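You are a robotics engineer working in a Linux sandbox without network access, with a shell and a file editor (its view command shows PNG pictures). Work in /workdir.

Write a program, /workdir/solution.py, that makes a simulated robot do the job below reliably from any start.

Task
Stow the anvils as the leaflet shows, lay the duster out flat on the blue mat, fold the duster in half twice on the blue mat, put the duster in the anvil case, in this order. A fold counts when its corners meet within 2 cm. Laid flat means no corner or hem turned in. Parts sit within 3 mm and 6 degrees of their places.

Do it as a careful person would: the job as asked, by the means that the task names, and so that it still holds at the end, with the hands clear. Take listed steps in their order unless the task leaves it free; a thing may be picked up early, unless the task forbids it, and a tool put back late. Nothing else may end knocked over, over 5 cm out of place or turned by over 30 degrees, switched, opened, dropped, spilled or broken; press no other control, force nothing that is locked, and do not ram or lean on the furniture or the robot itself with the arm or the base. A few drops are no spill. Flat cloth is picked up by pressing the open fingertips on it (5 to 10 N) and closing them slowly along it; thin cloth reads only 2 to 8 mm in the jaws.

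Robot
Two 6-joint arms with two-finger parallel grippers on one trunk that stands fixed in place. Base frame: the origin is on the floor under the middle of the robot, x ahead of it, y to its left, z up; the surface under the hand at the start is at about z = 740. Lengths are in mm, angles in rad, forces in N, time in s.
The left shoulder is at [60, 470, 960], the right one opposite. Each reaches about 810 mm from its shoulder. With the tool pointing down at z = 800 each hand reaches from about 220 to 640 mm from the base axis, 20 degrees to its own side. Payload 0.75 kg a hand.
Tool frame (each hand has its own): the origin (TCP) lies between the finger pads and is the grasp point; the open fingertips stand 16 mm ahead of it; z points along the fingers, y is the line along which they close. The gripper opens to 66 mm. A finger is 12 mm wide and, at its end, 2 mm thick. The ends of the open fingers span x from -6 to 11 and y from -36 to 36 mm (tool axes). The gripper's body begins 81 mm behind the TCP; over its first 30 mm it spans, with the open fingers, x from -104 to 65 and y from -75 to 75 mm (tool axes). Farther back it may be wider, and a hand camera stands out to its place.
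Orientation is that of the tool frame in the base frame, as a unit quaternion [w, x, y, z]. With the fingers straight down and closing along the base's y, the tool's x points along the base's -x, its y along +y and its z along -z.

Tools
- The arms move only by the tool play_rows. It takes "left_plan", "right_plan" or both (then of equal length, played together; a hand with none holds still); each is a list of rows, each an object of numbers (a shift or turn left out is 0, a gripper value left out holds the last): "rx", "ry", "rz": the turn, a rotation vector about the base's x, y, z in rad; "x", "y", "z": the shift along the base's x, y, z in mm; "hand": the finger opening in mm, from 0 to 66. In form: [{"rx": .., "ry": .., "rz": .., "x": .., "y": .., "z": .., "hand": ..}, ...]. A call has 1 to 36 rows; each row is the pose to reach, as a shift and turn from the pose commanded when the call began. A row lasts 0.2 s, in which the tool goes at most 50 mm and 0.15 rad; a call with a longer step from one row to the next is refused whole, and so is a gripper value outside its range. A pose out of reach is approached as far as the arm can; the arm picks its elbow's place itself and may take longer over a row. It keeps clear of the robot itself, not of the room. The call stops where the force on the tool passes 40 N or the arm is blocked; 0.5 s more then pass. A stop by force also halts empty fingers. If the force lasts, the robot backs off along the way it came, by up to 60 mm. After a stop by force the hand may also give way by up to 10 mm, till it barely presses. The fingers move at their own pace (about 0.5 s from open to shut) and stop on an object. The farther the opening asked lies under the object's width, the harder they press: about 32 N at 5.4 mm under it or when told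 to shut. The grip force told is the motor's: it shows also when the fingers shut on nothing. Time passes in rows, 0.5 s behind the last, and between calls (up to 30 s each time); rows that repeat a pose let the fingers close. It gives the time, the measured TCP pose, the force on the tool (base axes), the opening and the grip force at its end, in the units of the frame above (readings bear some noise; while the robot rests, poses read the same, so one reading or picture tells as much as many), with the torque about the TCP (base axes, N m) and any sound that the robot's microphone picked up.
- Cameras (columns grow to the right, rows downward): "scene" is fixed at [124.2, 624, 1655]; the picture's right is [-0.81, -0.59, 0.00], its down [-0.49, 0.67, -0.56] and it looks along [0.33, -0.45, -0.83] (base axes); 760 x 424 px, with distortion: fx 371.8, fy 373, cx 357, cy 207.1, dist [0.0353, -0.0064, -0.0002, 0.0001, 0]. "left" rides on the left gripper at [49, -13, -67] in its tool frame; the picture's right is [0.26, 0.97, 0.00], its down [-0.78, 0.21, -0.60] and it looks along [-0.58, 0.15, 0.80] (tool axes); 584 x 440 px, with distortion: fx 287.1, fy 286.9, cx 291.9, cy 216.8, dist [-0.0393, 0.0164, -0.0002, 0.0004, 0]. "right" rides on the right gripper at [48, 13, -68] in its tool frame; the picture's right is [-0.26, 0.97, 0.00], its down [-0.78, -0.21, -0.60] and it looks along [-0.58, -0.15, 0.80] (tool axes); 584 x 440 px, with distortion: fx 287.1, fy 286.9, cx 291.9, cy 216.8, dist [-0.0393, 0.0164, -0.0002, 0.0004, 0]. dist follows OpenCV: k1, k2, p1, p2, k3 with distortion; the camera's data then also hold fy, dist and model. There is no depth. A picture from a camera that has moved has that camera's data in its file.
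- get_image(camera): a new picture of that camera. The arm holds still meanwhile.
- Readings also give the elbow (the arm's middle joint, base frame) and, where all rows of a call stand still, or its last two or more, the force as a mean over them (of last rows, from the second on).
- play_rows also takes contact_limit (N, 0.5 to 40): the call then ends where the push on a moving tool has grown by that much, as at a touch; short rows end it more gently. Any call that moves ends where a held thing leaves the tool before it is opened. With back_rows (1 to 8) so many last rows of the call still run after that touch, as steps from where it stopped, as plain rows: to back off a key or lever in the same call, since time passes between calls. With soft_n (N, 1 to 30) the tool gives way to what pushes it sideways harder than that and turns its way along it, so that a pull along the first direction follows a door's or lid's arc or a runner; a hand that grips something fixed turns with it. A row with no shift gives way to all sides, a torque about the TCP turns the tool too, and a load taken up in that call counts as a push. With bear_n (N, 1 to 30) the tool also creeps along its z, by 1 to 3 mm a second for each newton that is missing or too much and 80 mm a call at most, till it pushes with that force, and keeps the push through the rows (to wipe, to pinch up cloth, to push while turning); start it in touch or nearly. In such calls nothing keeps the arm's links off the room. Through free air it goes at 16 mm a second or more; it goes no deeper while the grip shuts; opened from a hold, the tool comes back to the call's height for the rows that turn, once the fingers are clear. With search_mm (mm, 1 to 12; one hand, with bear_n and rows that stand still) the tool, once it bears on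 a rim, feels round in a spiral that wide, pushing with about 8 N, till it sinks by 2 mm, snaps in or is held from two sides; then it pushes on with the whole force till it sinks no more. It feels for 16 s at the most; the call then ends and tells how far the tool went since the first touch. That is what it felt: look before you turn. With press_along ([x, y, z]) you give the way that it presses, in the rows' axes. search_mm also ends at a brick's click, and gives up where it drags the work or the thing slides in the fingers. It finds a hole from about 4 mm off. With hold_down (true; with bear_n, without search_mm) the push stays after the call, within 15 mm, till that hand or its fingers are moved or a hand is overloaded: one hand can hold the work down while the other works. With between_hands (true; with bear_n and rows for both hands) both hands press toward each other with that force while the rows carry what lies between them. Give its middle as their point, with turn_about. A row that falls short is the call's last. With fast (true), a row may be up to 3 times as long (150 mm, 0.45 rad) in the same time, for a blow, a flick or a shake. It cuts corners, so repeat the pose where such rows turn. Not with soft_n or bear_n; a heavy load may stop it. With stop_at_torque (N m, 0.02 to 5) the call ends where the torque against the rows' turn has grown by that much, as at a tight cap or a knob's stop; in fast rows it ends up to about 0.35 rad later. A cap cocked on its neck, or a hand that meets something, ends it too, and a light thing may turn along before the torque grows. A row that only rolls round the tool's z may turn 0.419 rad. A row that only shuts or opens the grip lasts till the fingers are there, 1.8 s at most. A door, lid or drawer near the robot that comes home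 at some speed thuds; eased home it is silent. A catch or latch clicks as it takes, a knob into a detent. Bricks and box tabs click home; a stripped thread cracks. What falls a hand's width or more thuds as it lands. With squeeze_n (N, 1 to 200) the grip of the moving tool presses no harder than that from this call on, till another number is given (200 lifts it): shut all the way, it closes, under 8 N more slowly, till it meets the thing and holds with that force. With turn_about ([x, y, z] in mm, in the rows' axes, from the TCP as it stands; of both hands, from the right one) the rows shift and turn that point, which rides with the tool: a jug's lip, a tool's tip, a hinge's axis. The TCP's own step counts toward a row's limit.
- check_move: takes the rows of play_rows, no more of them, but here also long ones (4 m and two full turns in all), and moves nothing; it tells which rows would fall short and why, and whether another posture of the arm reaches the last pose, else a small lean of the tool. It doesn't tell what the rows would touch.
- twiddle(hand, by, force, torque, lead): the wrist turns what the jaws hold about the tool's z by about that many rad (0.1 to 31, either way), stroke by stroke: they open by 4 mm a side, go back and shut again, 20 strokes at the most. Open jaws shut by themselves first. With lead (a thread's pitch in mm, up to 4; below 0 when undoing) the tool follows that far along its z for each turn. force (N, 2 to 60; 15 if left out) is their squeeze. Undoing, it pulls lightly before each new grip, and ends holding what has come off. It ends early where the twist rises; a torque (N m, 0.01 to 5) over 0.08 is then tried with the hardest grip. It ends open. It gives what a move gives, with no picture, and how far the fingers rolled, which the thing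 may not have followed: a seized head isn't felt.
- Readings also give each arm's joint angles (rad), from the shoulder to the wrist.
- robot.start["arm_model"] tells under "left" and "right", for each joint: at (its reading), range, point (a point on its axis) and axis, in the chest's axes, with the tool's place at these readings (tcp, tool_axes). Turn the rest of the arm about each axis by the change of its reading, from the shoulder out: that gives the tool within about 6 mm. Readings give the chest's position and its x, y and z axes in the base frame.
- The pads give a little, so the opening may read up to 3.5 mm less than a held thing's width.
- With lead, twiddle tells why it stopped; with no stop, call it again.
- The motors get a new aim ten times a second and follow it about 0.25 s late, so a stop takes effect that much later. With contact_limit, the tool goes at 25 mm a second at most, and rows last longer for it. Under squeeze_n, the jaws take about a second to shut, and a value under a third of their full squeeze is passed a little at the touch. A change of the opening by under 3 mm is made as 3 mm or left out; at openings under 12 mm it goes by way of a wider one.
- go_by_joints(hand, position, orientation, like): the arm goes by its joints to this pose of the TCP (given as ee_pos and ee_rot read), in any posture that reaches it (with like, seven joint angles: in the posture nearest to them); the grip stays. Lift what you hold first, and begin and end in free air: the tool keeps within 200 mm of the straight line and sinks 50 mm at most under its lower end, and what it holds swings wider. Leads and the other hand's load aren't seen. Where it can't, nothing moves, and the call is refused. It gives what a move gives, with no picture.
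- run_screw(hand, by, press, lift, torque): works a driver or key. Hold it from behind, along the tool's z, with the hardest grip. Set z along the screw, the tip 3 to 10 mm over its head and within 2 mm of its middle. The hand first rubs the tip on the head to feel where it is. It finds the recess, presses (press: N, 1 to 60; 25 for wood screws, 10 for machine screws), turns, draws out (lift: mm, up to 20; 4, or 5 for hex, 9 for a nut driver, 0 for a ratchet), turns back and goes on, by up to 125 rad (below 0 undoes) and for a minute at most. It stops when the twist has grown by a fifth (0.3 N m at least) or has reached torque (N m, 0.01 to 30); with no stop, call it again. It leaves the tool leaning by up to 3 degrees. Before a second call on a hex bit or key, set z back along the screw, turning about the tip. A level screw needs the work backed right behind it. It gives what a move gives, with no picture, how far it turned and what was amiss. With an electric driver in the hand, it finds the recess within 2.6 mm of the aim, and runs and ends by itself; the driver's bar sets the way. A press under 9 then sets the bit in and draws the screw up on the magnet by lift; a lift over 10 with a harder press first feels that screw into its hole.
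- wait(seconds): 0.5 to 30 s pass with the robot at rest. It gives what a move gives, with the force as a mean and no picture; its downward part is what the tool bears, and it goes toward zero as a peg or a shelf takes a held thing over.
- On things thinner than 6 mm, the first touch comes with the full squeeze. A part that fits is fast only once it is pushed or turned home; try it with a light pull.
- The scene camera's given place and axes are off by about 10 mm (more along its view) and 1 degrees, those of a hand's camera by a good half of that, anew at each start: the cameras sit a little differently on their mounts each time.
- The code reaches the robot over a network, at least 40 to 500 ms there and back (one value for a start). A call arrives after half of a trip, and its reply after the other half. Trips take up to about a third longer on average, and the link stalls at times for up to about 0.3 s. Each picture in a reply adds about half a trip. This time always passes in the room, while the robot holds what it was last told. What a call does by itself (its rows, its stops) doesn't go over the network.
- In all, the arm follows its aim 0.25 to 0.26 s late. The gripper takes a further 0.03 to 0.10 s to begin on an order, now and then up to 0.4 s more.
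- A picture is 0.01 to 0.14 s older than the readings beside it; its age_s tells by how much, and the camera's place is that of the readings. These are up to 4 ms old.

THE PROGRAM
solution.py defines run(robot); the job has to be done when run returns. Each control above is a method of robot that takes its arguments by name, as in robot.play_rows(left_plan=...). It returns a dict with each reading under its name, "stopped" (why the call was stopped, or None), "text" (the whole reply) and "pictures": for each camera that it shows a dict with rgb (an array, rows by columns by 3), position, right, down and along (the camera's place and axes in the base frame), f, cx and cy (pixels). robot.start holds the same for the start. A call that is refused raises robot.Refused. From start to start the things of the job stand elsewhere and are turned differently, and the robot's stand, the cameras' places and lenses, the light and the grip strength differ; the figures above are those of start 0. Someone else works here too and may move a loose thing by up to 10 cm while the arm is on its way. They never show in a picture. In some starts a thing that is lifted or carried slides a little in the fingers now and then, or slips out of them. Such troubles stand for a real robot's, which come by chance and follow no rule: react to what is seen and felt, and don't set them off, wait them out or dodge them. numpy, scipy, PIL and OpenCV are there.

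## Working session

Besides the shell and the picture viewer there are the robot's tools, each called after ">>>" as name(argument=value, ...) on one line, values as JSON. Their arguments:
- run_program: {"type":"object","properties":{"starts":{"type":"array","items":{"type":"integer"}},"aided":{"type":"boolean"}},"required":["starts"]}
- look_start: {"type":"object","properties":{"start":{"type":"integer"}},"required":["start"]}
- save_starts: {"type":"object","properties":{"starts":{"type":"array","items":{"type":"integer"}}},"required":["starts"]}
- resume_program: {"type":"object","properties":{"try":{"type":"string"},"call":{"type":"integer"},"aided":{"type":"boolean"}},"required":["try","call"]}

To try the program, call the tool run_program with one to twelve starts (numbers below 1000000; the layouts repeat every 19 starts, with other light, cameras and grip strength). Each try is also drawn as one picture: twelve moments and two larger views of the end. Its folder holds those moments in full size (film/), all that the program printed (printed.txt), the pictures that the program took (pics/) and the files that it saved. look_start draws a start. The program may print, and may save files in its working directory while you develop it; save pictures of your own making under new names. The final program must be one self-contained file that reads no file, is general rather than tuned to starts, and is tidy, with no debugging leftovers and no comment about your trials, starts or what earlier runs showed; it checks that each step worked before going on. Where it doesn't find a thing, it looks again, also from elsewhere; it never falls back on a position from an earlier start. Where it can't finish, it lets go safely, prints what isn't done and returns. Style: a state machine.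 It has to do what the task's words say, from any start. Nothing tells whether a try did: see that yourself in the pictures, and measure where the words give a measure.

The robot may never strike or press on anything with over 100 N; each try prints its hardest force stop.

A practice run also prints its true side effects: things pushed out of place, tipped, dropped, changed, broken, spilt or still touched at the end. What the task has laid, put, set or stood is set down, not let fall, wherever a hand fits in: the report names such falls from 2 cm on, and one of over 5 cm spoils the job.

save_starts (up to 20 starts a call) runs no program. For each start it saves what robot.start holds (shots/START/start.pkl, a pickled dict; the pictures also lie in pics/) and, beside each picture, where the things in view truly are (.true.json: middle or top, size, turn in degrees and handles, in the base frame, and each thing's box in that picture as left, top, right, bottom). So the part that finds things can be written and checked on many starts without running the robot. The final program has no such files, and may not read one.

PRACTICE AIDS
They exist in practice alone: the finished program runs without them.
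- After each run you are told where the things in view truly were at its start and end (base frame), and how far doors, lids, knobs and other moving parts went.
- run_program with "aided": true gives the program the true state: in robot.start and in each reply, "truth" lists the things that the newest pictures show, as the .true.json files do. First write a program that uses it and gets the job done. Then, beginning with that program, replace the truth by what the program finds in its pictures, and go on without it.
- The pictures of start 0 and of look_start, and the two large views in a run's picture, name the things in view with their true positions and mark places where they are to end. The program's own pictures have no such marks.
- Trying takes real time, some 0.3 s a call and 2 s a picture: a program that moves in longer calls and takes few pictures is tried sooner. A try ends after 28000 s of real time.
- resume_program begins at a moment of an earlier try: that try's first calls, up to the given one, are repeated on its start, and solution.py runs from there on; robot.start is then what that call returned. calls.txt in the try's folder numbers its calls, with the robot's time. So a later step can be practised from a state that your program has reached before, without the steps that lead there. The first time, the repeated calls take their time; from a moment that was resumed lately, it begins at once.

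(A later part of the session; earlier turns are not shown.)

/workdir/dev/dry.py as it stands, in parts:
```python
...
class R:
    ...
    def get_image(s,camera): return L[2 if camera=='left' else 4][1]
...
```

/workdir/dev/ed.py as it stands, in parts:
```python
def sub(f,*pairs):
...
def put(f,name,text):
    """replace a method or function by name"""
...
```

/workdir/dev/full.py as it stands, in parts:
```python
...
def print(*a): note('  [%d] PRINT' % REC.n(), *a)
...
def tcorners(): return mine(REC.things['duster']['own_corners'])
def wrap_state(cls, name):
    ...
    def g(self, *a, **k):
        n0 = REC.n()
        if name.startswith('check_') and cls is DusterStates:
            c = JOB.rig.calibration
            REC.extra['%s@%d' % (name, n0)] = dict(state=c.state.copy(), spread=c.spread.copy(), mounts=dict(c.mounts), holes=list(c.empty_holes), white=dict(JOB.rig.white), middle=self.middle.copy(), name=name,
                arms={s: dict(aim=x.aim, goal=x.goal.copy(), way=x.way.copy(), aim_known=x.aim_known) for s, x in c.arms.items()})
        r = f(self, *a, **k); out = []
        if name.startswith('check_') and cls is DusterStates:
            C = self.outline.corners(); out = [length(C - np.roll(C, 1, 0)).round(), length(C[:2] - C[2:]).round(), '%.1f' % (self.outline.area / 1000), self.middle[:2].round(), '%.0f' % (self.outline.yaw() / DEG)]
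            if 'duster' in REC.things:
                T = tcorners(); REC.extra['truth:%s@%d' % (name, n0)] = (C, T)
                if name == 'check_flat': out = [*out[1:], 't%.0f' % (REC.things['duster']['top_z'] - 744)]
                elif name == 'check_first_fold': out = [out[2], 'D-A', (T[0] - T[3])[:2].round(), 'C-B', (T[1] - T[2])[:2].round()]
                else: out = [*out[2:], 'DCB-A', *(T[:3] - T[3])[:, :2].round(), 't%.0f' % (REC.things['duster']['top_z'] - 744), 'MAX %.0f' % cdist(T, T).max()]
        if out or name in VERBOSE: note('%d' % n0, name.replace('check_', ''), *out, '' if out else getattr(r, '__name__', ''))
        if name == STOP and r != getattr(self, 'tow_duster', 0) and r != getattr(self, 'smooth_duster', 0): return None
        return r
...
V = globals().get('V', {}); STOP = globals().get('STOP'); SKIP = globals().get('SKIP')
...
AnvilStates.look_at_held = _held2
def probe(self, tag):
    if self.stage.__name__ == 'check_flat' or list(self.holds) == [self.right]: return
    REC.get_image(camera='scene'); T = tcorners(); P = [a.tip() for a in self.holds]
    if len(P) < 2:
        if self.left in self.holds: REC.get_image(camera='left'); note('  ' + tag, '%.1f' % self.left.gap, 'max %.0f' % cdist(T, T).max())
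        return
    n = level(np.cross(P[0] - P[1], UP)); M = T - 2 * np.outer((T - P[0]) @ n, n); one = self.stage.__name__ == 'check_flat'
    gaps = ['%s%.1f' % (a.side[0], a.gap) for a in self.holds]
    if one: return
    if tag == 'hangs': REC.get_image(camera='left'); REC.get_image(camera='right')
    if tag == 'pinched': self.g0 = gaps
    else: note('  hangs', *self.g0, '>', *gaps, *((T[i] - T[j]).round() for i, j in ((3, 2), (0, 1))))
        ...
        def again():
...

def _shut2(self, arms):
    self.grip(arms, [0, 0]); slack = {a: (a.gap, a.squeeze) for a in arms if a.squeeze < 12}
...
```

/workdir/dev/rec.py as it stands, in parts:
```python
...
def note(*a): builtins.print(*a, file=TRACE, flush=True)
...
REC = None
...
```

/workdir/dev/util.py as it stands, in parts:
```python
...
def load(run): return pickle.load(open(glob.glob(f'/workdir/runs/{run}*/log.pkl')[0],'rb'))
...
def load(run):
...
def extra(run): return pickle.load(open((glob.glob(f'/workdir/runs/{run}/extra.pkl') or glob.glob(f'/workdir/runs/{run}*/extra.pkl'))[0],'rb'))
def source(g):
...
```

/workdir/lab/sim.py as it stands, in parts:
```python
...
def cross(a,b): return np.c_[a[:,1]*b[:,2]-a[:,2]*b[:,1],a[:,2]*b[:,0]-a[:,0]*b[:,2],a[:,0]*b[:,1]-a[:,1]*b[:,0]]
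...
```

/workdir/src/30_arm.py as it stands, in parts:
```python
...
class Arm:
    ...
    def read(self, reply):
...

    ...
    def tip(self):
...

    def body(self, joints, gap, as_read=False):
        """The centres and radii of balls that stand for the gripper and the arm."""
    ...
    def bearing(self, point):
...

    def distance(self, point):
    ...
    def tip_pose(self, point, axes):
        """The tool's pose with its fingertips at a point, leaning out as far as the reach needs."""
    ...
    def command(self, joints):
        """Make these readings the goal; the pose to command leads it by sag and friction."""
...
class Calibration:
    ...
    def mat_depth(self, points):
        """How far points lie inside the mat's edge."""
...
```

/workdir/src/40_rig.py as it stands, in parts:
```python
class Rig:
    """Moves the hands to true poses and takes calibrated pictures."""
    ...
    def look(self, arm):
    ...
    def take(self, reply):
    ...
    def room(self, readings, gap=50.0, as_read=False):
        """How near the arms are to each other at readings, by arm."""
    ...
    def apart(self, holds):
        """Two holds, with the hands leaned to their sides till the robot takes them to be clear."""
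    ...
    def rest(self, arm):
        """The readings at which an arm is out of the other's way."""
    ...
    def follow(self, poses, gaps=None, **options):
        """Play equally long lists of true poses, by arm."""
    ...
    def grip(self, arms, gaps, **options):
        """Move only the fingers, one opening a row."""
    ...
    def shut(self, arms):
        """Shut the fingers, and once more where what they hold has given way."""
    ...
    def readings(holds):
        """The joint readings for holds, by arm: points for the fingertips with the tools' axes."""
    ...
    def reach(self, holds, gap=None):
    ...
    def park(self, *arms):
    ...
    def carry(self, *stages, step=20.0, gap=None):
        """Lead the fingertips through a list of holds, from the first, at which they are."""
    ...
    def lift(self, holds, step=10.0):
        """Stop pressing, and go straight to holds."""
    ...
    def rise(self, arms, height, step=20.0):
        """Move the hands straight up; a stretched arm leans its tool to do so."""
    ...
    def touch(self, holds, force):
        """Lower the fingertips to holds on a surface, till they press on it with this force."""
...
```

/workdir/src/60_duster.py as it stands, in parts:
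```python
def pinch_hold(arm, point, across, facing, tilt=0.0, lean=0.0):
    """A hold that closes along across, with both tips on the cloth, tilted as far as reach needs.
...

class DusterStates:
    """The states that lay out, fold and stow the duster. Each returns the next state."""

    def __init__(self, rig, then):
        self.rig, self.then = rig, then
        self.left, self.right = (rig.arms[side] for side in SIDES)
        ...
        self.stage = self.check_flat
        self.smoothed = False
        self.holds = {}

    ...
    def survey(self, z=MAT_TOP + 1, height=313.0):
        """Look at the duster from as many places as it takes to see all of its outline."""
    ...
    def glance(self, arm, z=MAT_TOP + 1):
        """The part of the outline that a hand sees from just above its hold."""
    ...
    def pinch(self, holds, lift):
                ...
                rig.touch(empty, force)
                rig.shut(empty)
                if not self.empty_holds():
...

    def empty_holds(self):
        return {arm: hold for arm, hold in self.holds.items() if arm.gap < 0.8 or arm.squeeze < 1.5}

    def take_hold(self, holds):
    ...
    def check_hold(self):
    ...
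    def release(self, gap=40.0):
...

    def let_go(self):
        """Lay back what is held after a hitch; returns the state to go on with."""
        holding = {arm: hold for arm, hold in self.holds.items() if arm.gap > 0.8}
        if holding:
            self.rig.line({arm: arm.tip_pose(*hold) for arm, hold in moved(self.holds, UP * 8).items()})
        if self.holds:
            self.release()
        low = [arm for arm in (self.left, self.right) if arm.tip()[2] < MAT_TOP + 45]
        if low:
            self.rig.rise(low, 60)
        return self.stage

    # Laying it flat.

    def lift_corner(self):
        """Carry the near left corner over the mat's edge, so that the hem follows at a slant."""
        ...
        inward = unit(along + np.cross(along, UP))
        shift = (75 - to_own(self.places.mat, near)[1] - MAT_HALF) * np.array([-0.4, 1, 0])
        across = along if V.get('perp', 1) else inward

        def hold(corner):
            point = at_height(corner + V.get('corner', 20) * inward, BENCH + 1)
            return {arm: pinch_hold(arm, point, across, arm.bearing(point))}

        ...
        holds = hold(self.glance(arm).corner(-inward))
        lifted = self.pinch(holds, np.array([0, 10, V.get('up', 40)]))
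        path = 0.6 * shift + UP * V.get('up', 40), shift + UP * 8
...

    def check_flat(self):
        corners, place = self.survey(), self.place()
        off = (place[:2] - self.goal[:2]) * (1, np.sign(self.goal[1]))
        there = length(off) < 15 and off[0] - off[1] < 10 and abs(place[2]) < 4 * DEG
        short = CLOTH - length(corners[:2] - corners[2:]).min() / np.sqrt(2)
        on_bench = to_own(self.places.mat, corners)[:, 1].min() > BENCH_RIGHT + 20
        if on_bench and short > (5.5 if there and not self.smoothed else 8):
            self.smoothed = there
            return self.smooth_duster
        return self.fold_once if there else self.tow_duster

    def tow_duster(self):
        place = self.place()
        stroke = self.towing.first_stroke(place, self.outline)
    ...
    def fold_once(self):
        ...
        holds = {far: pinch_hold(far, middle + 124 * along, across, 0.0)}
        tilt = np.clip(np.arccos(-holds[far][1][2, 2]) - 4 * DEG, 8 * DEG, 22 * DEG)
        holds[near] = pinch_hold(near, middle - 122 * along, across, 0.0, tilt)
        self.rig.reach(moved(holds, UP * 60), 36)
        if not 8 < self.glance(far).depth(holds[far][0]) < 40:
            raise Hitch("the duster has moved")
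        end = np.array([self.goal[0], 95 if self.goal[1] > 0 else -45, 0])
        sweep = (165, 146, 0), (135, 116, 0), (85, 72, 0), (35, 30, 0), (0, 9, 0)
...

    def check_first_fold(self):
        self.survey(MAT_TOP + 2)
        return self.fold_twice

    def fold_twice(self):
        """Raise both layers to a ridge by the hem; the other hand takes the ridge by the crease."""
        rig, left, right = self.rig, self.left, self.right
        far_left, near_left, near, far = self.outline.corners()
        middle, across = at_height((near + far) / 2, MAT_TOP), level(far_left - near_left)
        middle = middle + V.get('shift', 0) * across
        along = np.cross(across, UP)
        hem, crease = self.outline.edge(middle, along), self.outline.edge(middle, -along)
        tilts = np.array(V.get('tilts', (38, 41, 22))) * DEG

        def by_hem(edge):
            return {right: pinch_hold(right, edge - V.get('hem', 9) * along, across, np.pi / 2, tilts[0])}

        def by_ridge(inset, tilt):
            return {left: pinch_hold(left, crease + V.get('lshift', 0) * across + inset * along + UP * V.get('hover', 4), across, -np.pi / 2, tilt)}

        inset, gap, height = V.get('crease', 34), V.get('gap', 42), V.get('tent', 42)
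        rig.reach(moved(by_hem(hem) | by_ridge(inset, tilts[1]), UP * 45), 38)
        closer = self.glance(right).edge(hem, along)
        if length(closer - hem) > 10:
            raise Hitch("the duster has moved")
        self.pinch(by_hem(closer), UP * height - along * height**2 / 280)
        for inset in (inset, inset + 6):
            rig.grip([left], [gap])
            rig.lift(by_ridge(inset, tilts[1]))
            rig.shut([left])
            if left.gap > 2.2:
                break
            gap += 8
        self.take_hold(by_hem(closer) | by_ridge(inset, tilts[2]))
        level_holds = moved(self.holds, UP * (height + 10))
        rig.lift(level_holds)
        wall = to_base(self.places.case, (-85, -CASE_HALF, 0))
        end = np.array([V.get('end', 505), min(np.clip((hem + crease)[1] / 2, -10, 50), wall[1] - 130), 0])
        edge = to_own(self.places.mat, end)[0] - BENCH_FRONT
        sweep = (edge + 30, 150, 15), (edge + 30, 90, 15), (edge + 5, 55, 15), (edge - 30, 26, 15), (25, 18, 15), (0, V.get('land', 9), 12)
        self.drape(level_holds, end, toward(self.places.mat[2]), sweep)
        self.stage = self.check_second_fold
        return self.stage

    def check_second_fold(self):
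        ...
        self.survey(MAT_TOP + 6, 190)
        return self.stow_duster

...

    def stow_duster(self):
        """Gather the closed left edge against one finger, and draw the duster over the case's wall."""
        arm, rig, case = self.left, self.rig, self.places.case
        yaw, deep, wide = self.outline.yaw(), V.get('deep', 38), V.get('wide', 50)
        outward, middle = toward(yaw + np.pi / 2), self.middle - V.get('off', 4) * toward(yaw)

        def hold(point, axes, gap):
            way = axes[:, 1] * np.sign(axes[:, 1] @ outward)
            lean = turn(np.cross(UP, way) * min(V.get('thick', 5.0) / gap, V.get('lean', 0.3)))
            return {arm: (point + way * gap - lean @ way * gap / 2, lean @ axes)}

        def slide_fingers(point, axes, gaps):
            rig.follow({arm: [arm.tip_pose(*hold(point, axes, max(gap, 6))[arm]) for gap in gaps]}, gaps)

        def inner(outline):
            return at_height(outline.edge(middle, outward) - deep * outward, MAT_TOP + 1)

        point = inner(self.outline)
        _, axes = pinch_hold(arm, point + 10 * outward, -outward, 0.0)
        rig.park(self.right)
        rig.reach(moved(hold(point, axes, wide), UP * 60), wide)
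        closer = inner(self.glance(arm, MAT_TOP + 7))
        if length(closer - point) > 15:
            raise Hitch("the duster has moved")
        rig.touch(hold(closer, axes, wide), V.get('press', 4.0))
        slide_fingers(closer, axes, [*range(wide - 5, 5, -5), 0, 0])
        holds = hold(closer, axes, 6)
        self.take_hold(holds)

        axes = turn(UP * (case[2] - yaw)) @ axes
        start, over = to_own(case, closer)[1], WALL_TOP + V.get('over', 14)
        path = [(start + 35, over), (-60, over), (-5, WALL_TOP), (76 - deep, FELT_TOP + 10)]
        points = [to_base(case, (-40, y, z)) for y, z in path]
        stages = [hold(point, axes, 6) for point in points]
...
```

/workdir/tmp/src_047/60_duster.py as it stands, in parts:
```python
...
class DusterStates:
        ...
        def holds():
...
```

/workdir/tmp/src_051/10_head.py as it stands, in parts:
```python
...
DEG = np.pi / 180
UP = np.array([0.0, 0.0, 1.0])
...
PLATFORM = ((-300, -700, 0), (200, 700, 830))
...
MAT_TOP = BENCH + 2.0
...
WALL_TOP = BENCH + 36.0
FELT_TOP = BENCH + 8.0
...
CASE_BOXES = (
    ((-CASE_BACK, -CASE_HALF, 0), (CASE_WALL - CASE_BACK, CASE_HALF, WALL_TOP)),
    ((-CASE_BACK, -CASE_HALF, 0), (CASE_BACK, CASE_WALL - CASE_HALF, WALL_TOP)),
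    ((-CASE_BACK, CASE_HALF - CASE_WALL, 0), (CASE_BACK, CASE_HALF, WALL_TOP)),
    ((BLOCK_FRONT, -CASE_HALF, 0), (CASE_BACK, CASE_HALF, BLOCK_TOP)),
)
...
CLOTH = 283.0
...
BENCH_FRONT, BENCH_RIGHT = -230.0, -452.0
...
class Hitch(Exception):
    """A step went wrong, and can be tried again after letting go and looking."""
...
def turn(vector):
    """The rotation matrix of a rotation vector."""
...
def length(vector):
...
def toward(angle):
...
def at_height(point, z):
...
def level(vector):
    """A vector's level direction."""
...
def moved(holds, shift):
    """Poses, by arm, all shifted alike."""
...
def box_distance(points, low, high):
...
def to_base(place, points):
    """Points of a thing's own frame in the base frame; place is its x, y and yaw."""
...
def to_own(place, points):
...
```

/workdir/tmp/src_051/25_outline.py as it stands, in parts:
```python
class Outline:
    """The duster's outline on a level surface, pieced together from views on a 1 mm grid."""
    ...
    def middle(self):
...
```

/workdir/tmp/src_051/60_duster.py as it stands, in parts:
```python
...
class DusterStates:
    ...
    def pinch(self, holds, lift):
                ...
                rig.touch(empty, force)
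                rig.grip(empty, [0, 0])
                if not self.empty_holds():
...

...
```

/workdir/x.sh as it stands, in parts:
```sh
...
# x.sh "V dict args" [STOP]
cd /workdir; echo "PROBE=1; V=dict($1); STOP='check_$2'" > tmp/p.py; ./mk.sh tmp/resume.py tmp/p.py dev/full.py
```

```bash
cd /workdir; cat > tmp/q.py <<'E'
import sys; sys.path.insert(0,'/workdir/dev')
from util import *
source(globals()); V={}
L=pickle.load(open('/workdir/runs/052_start10/log.pkl','rb')); X=extra('052_start10')
rig=Rig(type('R',(),{'start':L[0][1]})); l,r=rig.arms.values()
for n in (62,65,67):
    rig.take(L[n][1]); print(n,rig.room({a:a.joints for a in(l,r)},4.0,as_read=True))
print(L[67][1]['text'].split('\n')[0][:200],[x[:300] for x in L[67][1]['text'].split('\n') if 'meet' in x])
for st in (X[61]['state'],0):
  rig.calibration.state[:]=st; print(rig.calibration.state[[3,4,5,23,24,25]]/DEG)
  for (x,y,yaw) in ((445,-67,3),(438,-70,0),(432,-76,0),(438,-70,-4),(438,-90,0),(438,-60,0)):
    al=toward(yaw*DEG); ac=np.cross(UP,al); m=np.array([x,y,742.]); o=[]
    far=pinch_hold(r,m+124*al,ac,0.0)
    for t in (8,15,22,28,33):
        h={r:far,l:pinch_hold(l,m-122*al,ac,0.0,t*DEG)}; q=rig.readings(h); P,R=l.body(q[l],36)
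        o.append([round(rig.room(rig.readings(moved(h,UP*z)),4.0,as_read=True)) for z in(0,40)]+[round((box_distance(P,*PLATFORM)-R).min())])
    print(x,y,yaw,'far tilt %.0f'%(np.arccos(-far[1][2,2])/DEG),o)
E
python tmp/q.py
```

```text
62 27.32604714694324
65 28.153027521334565
67 28.65624395397022
clock: 137.3 ['left hand out of reach, approached as far as the arm can: row 3 (row 3: the arm would meet the other arm; short by 9.0 mm and 0.0 rad)']
[-0.5  1.6  2.   5.   0.3  2.5]
445 -67 3 far tilt 26 [[18, 13, 35], [18, 13, 35], [26, 22, 25], [36, 31, 17], [46, 42, 12]]
438 -70 0 far tilt 22 [[27, 23, 42], [30, 25, 29], [40, 35, 19], [50, 46, 11], [61, 56, 6]]
432 -76 0 far tilt 18 [[37, 32, 30], [41, 35, 23], [49, 44, 13], [60, 54, 5], [70, 64, 0]]
438 -70 -4 far tilt 21 [[31, 27, 41], [36, 31, 28], [47, 42, 18], [58, 54, 10], [70, 65, 5]]
438 -90 0 far tilt 16 [[75, 69, 4], [75, 69, 4], [75, 69, 4], [75, 69, 4], [75, 69, 4]]
438 -60 0 far tilt 26 [[17, 13, 42], [21, 16, 29], [30, 26, 19], [41, 37, 11], [52, 48, 6]]
[0. 0. 0. 0. 0. 0.]
445 -67 3 far tilt 26 [[28, 24, 35], [28, 24, 35], [37, 34, 25], [47, 44, 17], [58, 54, 12]]
438 -70 0 far tilt 22 [[36, 33, 42], [41, 37, 29], [52, 48, 19], [62, 58, 11], [73, 69, 6]]
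432 -76 0 far tilt 18 [[47, 42, 32], [51, 47, 23], [60, 56, 13], [72, 67, 5], [81, 77, 0]]
438 -70 -4 far tilt 21 [[41, 38, 41], [47, 44, 28], [59, 56, 18], [70, 67, 10], [81, 77, 5]]
438 -90 0 far tilt 16 [[86, 81, 4], [86, 81, 4], [86, 81, 4], [86, 81, 4], [86, 81, 4]]
438 -60 0 far tilt 25 [[28, 25, 42], [34, 30, 29], [44, 41, 19], [55, 52, 11], [66, 62, 6]]
```

```bash
cd /workdir; cp -r src tmp/src_052; cat > tmp/e.py <<'E'
import sys; sys.path.insert(0,'/workdir/dev')
from ed import *
put('40','shut','')
sub('60','rig.shut(empty)','rig.grip(empty, [0, 0])','''class DusterStates:''','''class Bite:
    """A hold on an edge of several layers: one finger pins them, the other sweeps in over the mat."""

    def __init__(self, point, axes, outward, thickness):
        self.point, self.axes, self.thickness = point, axes, thickness
        self.outward = axes[:, 1] * np.sign(axes[:, 1] @ outward)

    def hold(self, gap):
        gap = max(gap, 6)
        lean = turn(np.cross(UP, self.outward) * min(self.thickness / gap, 0.3))
        return self.point + self.outward * gap - lean @ self.outward * gap / 2, lean @ self.axes


class DusterStates:''','''    def empty_holds(self):''','''    def gather(self, bites, force):
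        """Press down on bites, by arm, and shut the fingers so that the inner ones stay put."""
        gaps = [*np.arange(max(arm.gap for arm in bites), 6, -5), 0, 0]
        self.rig.touch({arm: bite.hold(gaps[0]) for arm, bite in bites.items()}, force)
        poses = {arm: [arm.tip_pose(*bite.hold(gap)) for gap in gaps[1:]] for arm, bite in bites.items()}
        self.rig.follow(poses, gaps[1:])
        self.take_hold({arm: bite.hold(0) for arm, bite in bites.items()})

    def empty_holds(self):''','''        tilt = np.clip(np.arccos(-holds[far][1][2, 2]) - 4 * DEG, 8 * DEG, 22 * DEG)
        holds[near] = pinch_hold(near, middle - 122 * along, across, 0.0, tilt)
''','''
        def ease(hold):
            readings = self.rig.readings(holds | {near: hold})
            points, radii = near.body(readings[near], 36)
            to_platform = (box_distance(points, *PLATFORM) - radii).min()
            return min(self.rig.room(readings, 4.0, as_read=True) - 32, 1.3 * to_platform)

        tilts = np.arange(8, 33, 3) * DEG
        holds[near] = max((pinch_hold(near, middle - 122 * along, across, 0.0, tilt) for tilt in tilts), key=ease)
''','np.array([self.goal[0], 95 if self.goal[1] > 0 else -45, 0])','np.array([self.goal[0] + 6, 95 if self.goal[1] > 0 else 0, 0])',
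'self.smoothed = False','self.smoothed = []',
"* np.array([-0.4, 1, 0])\n        across = along if V.get('perp', 1) else inward\n","* np.array([-0.4, 1, 0])\n        shift[0] = max(shift[0], -160 - to_own(self.places.mat, near)[0])\n",
"V.get('corner', 20)","20","pinch_hold(arm, point, across, arm.bearing(point))","pinch_hold(arm, point, along, arm.bearing(point))","V.get('up', 40)","40")
put('60','check_flat','''
    def check_flat(self):
        corners, place = self.survey(), self.place()
        off = (place[:2] - self.goal[:2]) * (1, np.sign(self.goal[1]))
        there = length(off) < 18 and off[0] - off[1] < 14 and abs(place[2]) < 4 * DEG
        there &= self.places.mat_depth(corners).min() > 0
        short = CLOTH - length(corners[:2] - corners[2:]).min() / np.sqrt(2)
        on_bench = to_own(self.places.mat, corners)[:, 1].min() > BENCH_RIGHT + 20
        if on_bench and short > (min(5.5 + len(self.smoothed) / 2, 8) if there else 9):
            if self.plan_smoothing():
                return self.smooth_duster
        return self.fold_once if there and short < 9 else self.tow_duster
''')
put('60','smooth_duster','''
    def plan_smoothing(self):
        """A corner by which to draw out the shorter diagonal, and the stroke; not the last one again."""
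        corners, options = self.outline.corners(), []
        shorter = length(corners[:2] - corners[2:]).argmin()
        for index, arm in product({shorter, shorter + 2} - set(self.smoothed[-1:]), self.rig.arms.values()):
            span = corners[index] - corners[index - 2]
            start = corners[index] - 26 * level(span)
            end = start + level(span) * min(1.5 * (CLOTH * np.sqrt(2) - length(span)) + 15, 90)
            inside = self.places.mat_depth(np.array([start, end])).min()
            if inside > 5 and arm.distance(end) < np.clip(arm.distance(start), 600, 700):
                options.append((inside - arm.distance(end), index, (arm, start, end)))
        return options and max(options, key=lambda option: option[0])[1:]

    def smooth_duster(self):
        corner, stroke = self.plan_smoothing()
        self.smoothed.append(corner)
        self.stroke(*stroke, step=7)
        return self.check_flat
''')
put('60','fold_twice','''
    def fold_twice(self):
        """Take the near end by its hem and its crease, and lay it on the far end."""
        rig, left, right = self.rig, self.left, self.right
        far_left, near_left, near_right, _ = self.outline.corners()
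        ahead = level(far_left - near_left)
        leftward, deep = np.cross(UP, ahead), V.get('bite', 26)
        spots = {left: near_left - V.get('crease', 22) * leftward, right: near_right + V.get('hem', 21) * leftward}

        def bite(arm, edge):
            point = at_height(edge + deep * ahead, MAT_TOP)
            _, axes = pinch_hold(arm, point, ahead, -np.pi / 2 * arm.sign, 33 * DEG)
            return Bite(point, axes, -ahead, V.get('thin', 2.5))

        gap = deep + 9
        rig.reach(moved({arm: bite(arm, spot).hold(gap) for arm, spot in spots.items()}, UP * 50), gap)
        edges = {arm: self.glance(arm).edge(spot, -ahead) for arm, spot in spots.items()}
        if max(length(edges[arm] - spots[arm]) for arm in spots) > 12:
            raise Hitch("the duster has moved")
        bites = {arm: bite(arm, edge) for arm, edge in edges.items()}
        self.gather(bites, V.get('force', 5.0))

        def stage(share, height):
            shift = ahead * share * (CLOTH - 2 * deep + V.get('past', 0)) + UP * height
            lean = turn(leftward * (share * V.get('turn', 0.3) - 0.3))
            return rig.apart({arm: (each.point + shift, lean @ each.axes) for arm, each in bites.items()})

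        arc = (0.1, 33), (0.28, 76), (0.52, 95), (0.74, 71), (0.92, 30), (1, V.get('land', 10))
        stages = [stage(*each) for each in arc]
        rig.carry(self.holds, stages[0], step=10)
        self.check_hold()
        rig.carry(*stages, step=13)
        self.check_hold()
        self.middle = self.middle + ahead * CLOTH / 4
        self.release(V.get('free', 40))
        self.stage = self.check_second_fold
        return self.stage
''')
put('60','stow_duster','''
    def stow_duster(self):
        """Gather the closed left edge against one finger, and draw the duster over the case's wall."""
        arm, rig, case = self.left, self.rig, self.places.case
        yaw, deep, gap = self.outline.yaw(), V.get('deep', 38), V.get('wide', 50)
        outward = toward(yaw + np.pi / 2)
        edge = self.outline.edge(self.middle, outward)
        _, axes = pinch_hold(arm, edge - (deep - 10) * outward, -outward, 0.0)

        def bite(edge):
            return Bite(at_height(edge - deep * outward, MAT_TOP + 1), axes, outward, 5.0)

        rig.park(self.right)
        rig.reach(moved({arm: bite(edge).hold(gap)}, UP * 60), gap)
        closer = self.glance(arm, MAT_TOP + 7).edge(edge, outward)
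        if length(closer - edge) > 15:
            raise Hitch("the duster has moved")
        self.gather({arm: bite(closer)}, V.get('press', 5.0))

        axes = turn(UP * (case[2] - yaw)) @ axes
        start, over = to_own(case, closer)[1] - deep, WALL_TOP + 14
        path = [(start + 35, over), (-60, over), (-5, WALL_TOP), (76 - deep, FELT_TOP + 10)]
        bites = [Bite(to_base(case, (-37, y, z)), axes, outward, 5.0) for y, z in path]
        stages = [{arm: each.hold(0)} for each in bites]
        rig.carry(self.holds, moved(self.holds, UP * 20 + 6 * outward), *stages[:2], step=12)
        self.check_hold()
        rig.carry(*stages[1:], step=12)
        gaps = [14, 20, 26, 32]
        rig.follow({arm: [arm.tip_pose(*bites[-1].hold(gap)) for gap in gaps]}, gaps)
        self.holds, self.stage = {}, self.check_stowed
        rig.rise([arm], 90)
        return self.stage
''')
put('60','let_go','''
    def let_go(self):
        """Lay back what is held after a hitch; returns the state to go on with."""
        holds, self.holds = self.holds, {}
        with suppress(Hitch):
            if any(arm.gap > 0.8 for arm in holds):
                self.rig.lift(moved(holds, UP * 8))
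        for arm in sorted((self.left, self.right), key=lambda arm: -arm.tip()[0]):
            with suppress(Hitch):
                if arm in holds:
                    self.rig.grip(holds, [40])
            if arm.tip()[2] < WALL_TOP + 20:
                self.rig.rise([arm], 60)
        return self.stage
''')
s=open('dev/full.py').read(); s=s[:s.index('def _shut2')]; open('dev/full.py','w').write(s)
put('dev/full.py','probe','''
def probe(self, tag):
    if self.stage.__name__ == 'check_flat': return
    REC.get_image(camera='scene'); T = tcorners()
    if len(self.holds) < 2: REC.get_image(camera='left'); note('  ' + tag, '%.1f' % self.left.gap, 'max %.0f' % cdist(T, T).max()); return
    for a in self.holds: JOB.rig.look(a)
    R = self.right.tip()
    if R[2] > 752 or R[0] > 450: note('  flip', *['%.1f' % a.gap for a in self.holds], 'DA-R', *(T[[0, 3]] - R).round(), *(['CB-R', *(T[1:3] - R)[:, :2].round()] if R[0] > 450 else []))
''')
E
python tmp/e.py; cat > dev/mock.py <<'E'
# kinematic dry run of the duster states with an ideal robot and a rectangular outline
import sys; sys.path.insert(0,'/workdir/dev')
from util import *
source(globals()); V={}
L=pickle.load(open('/workdir/runs/052_start10/log.pkl','rb')); X=extra('052_start10')
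def make(yc,st):
    rig=Rig(type('R',(),{'start':L[0][1]})); c=rig.calibration; c.state[:]=st; c.mat[:]=(485,yc,0); c.case[:]=(525,yc+320,0); rig.worst={}
    def play(paths,gaps=None,**k):
        for i,qs in enumerate(zip(*paths.values())):
            for a,q in zip(paths,qs):
                w=rig.worst; w['jump']=min(w.get('jump',0),-abs(q-a.goal).max()*57); cmd=a.command(q); a.joints=q; a.force=np.array([0,0,20]); a.squeeze=20; a.aim_known=True
                if gaps is not None: a.gap=max(3,gaps[i] if np.ndim(gaps) else gaps)
                P,R=a.body(q,a.gap); O=to_own(c.case,P)
                for k,v in dict(plat=(box_distance(P,*PLATFORM)-R).min(),case=min((box_distance(O,*b)-R).min() for b in CASE_BOXES),elbow=q[2]*57,wrist=q[4]*57,leaf=(705+0.3*(P[:,2]-740)-P[:,0]-R).min()).items(): w[k]=min(v,w.get(k,999))
            w['room']=min(w.get('room',999),rig.room({a:a.goal for a in rig.arms.values()},max(a.gap for a in paths),True))
    rig.play=play; rig.wait=lambda s:0
    for a in rig.arms.values(): a.goal=a.joints=rig.rest(a); a.aim_known=True
    d=DusterStates(rig,None); d.glance=lambda *a:d.outline; return rig,d
def rect(d,c,w,h):
    o=Outline(d.places.mat,743); C=np.array([[w,h,0],[-w,h,0],[-w,-h,0],[w,-h,0]])/2+[*c,743]
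    o.points=np.vstack([np.linspace(C[i-1],C[i],300) for i in range(4)]); o.hidden=np.zeros(1200,bool); o.ranges=np.zeros(1200); o.area=w*h; d.outline=o; d.middle=o.middle()
if __name__=='__main__':
  for yc in(-125,-25,25,75):
    rig,d=make(yc,X[61]['state']); y=25 if yc>0 else -70
    for f,a in((d.fold_once,(d.goal[:2],282,282)),(d.fold_twice,((444,y),282,141)),(d.stow_duster,((515,y),141,141))):
        rect(d,*a); rig.park(*rig.arms.values()); rig.worst={}
        try: f()
        except Hitch as e: print('HITCH',e)
        print(yc,f.__name__,{k:round(v) for k,v in rig.worst.items()})
E
python dev/mock.py
```

```text
-125 fold_once {'jump': -8, 'plat': 4, 'case': 67, 'elbow': 36, 'wrist': 39, 'leaf': 113, 'room': 46}
HITCH a pose is out of the right arm's reach
-125 fold_twice {'jump': -6, 'plat': 47, 'case': 54, 'elbow': 96, 'wrist': 17, 'leaf': 365, 'room': 33}
-125 stow_duster {'jump': -76, 'plat': 120, 'case': 5, 'elbow': 56, 'wrist': 1, 'leaf': 178, 'room': 251}
-25 fold_once {'jump': -9, 'plat': 14, 'case': 162, 'elbow': 37, 'wrist': 39, 'leaf': 130, 'room': 30}
HITCH a pose is out of the right arm's reach
-25 fold_twice {'jump': -6, 'plat': 47, 'case': 119, 'elbow': 96, 'wrist': 17, 'leaf': 365, 'room': 33}
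-25 stow_duster {'jump': -18, 'plat': 120, 'case': 5, 'elbow': 56, 'wrist': 4, 'leaf': 178, 'room': 251}
25 fold_once {'jump': -9, 'plat': 18, 'case': 102, 'elbow': 37, 'wrist': 36, 'leaf': 127, 'room': 35}
HITCH a pose is out of the left arm's reach
25 fold_twice {'jump': -5, 'plat': 47, 'case': 83, 'elbow': 102, 'wrist': 16, 'leaf': 365, 'room': 33}
25 stow_duster {'jump': -6, 'plat': 124, 'case': 12, 'elbow': 52, 'wrist': 33, 'leaf': 134, 'room': 315}
75 fold_once {'jump': -9, 'plat': 18, 'case': 147, 'elbow': 37, 'wrist': 36, 'leaf': 121, 'room': 39}
HITCH a pose is out of the left arm's reach
75 fold_twice {'jump': -5, 'plat': 47, 'case': 123, 'elbow': 102, 'wrist': 16, 'leaf': 365, 'room': 33}
75 stow_duster {'jump': -5, 'plat': 124, 'case': 12, 'elbow': 52, 'wrist': 34, 'leaf': 134, 'room': 315}
```

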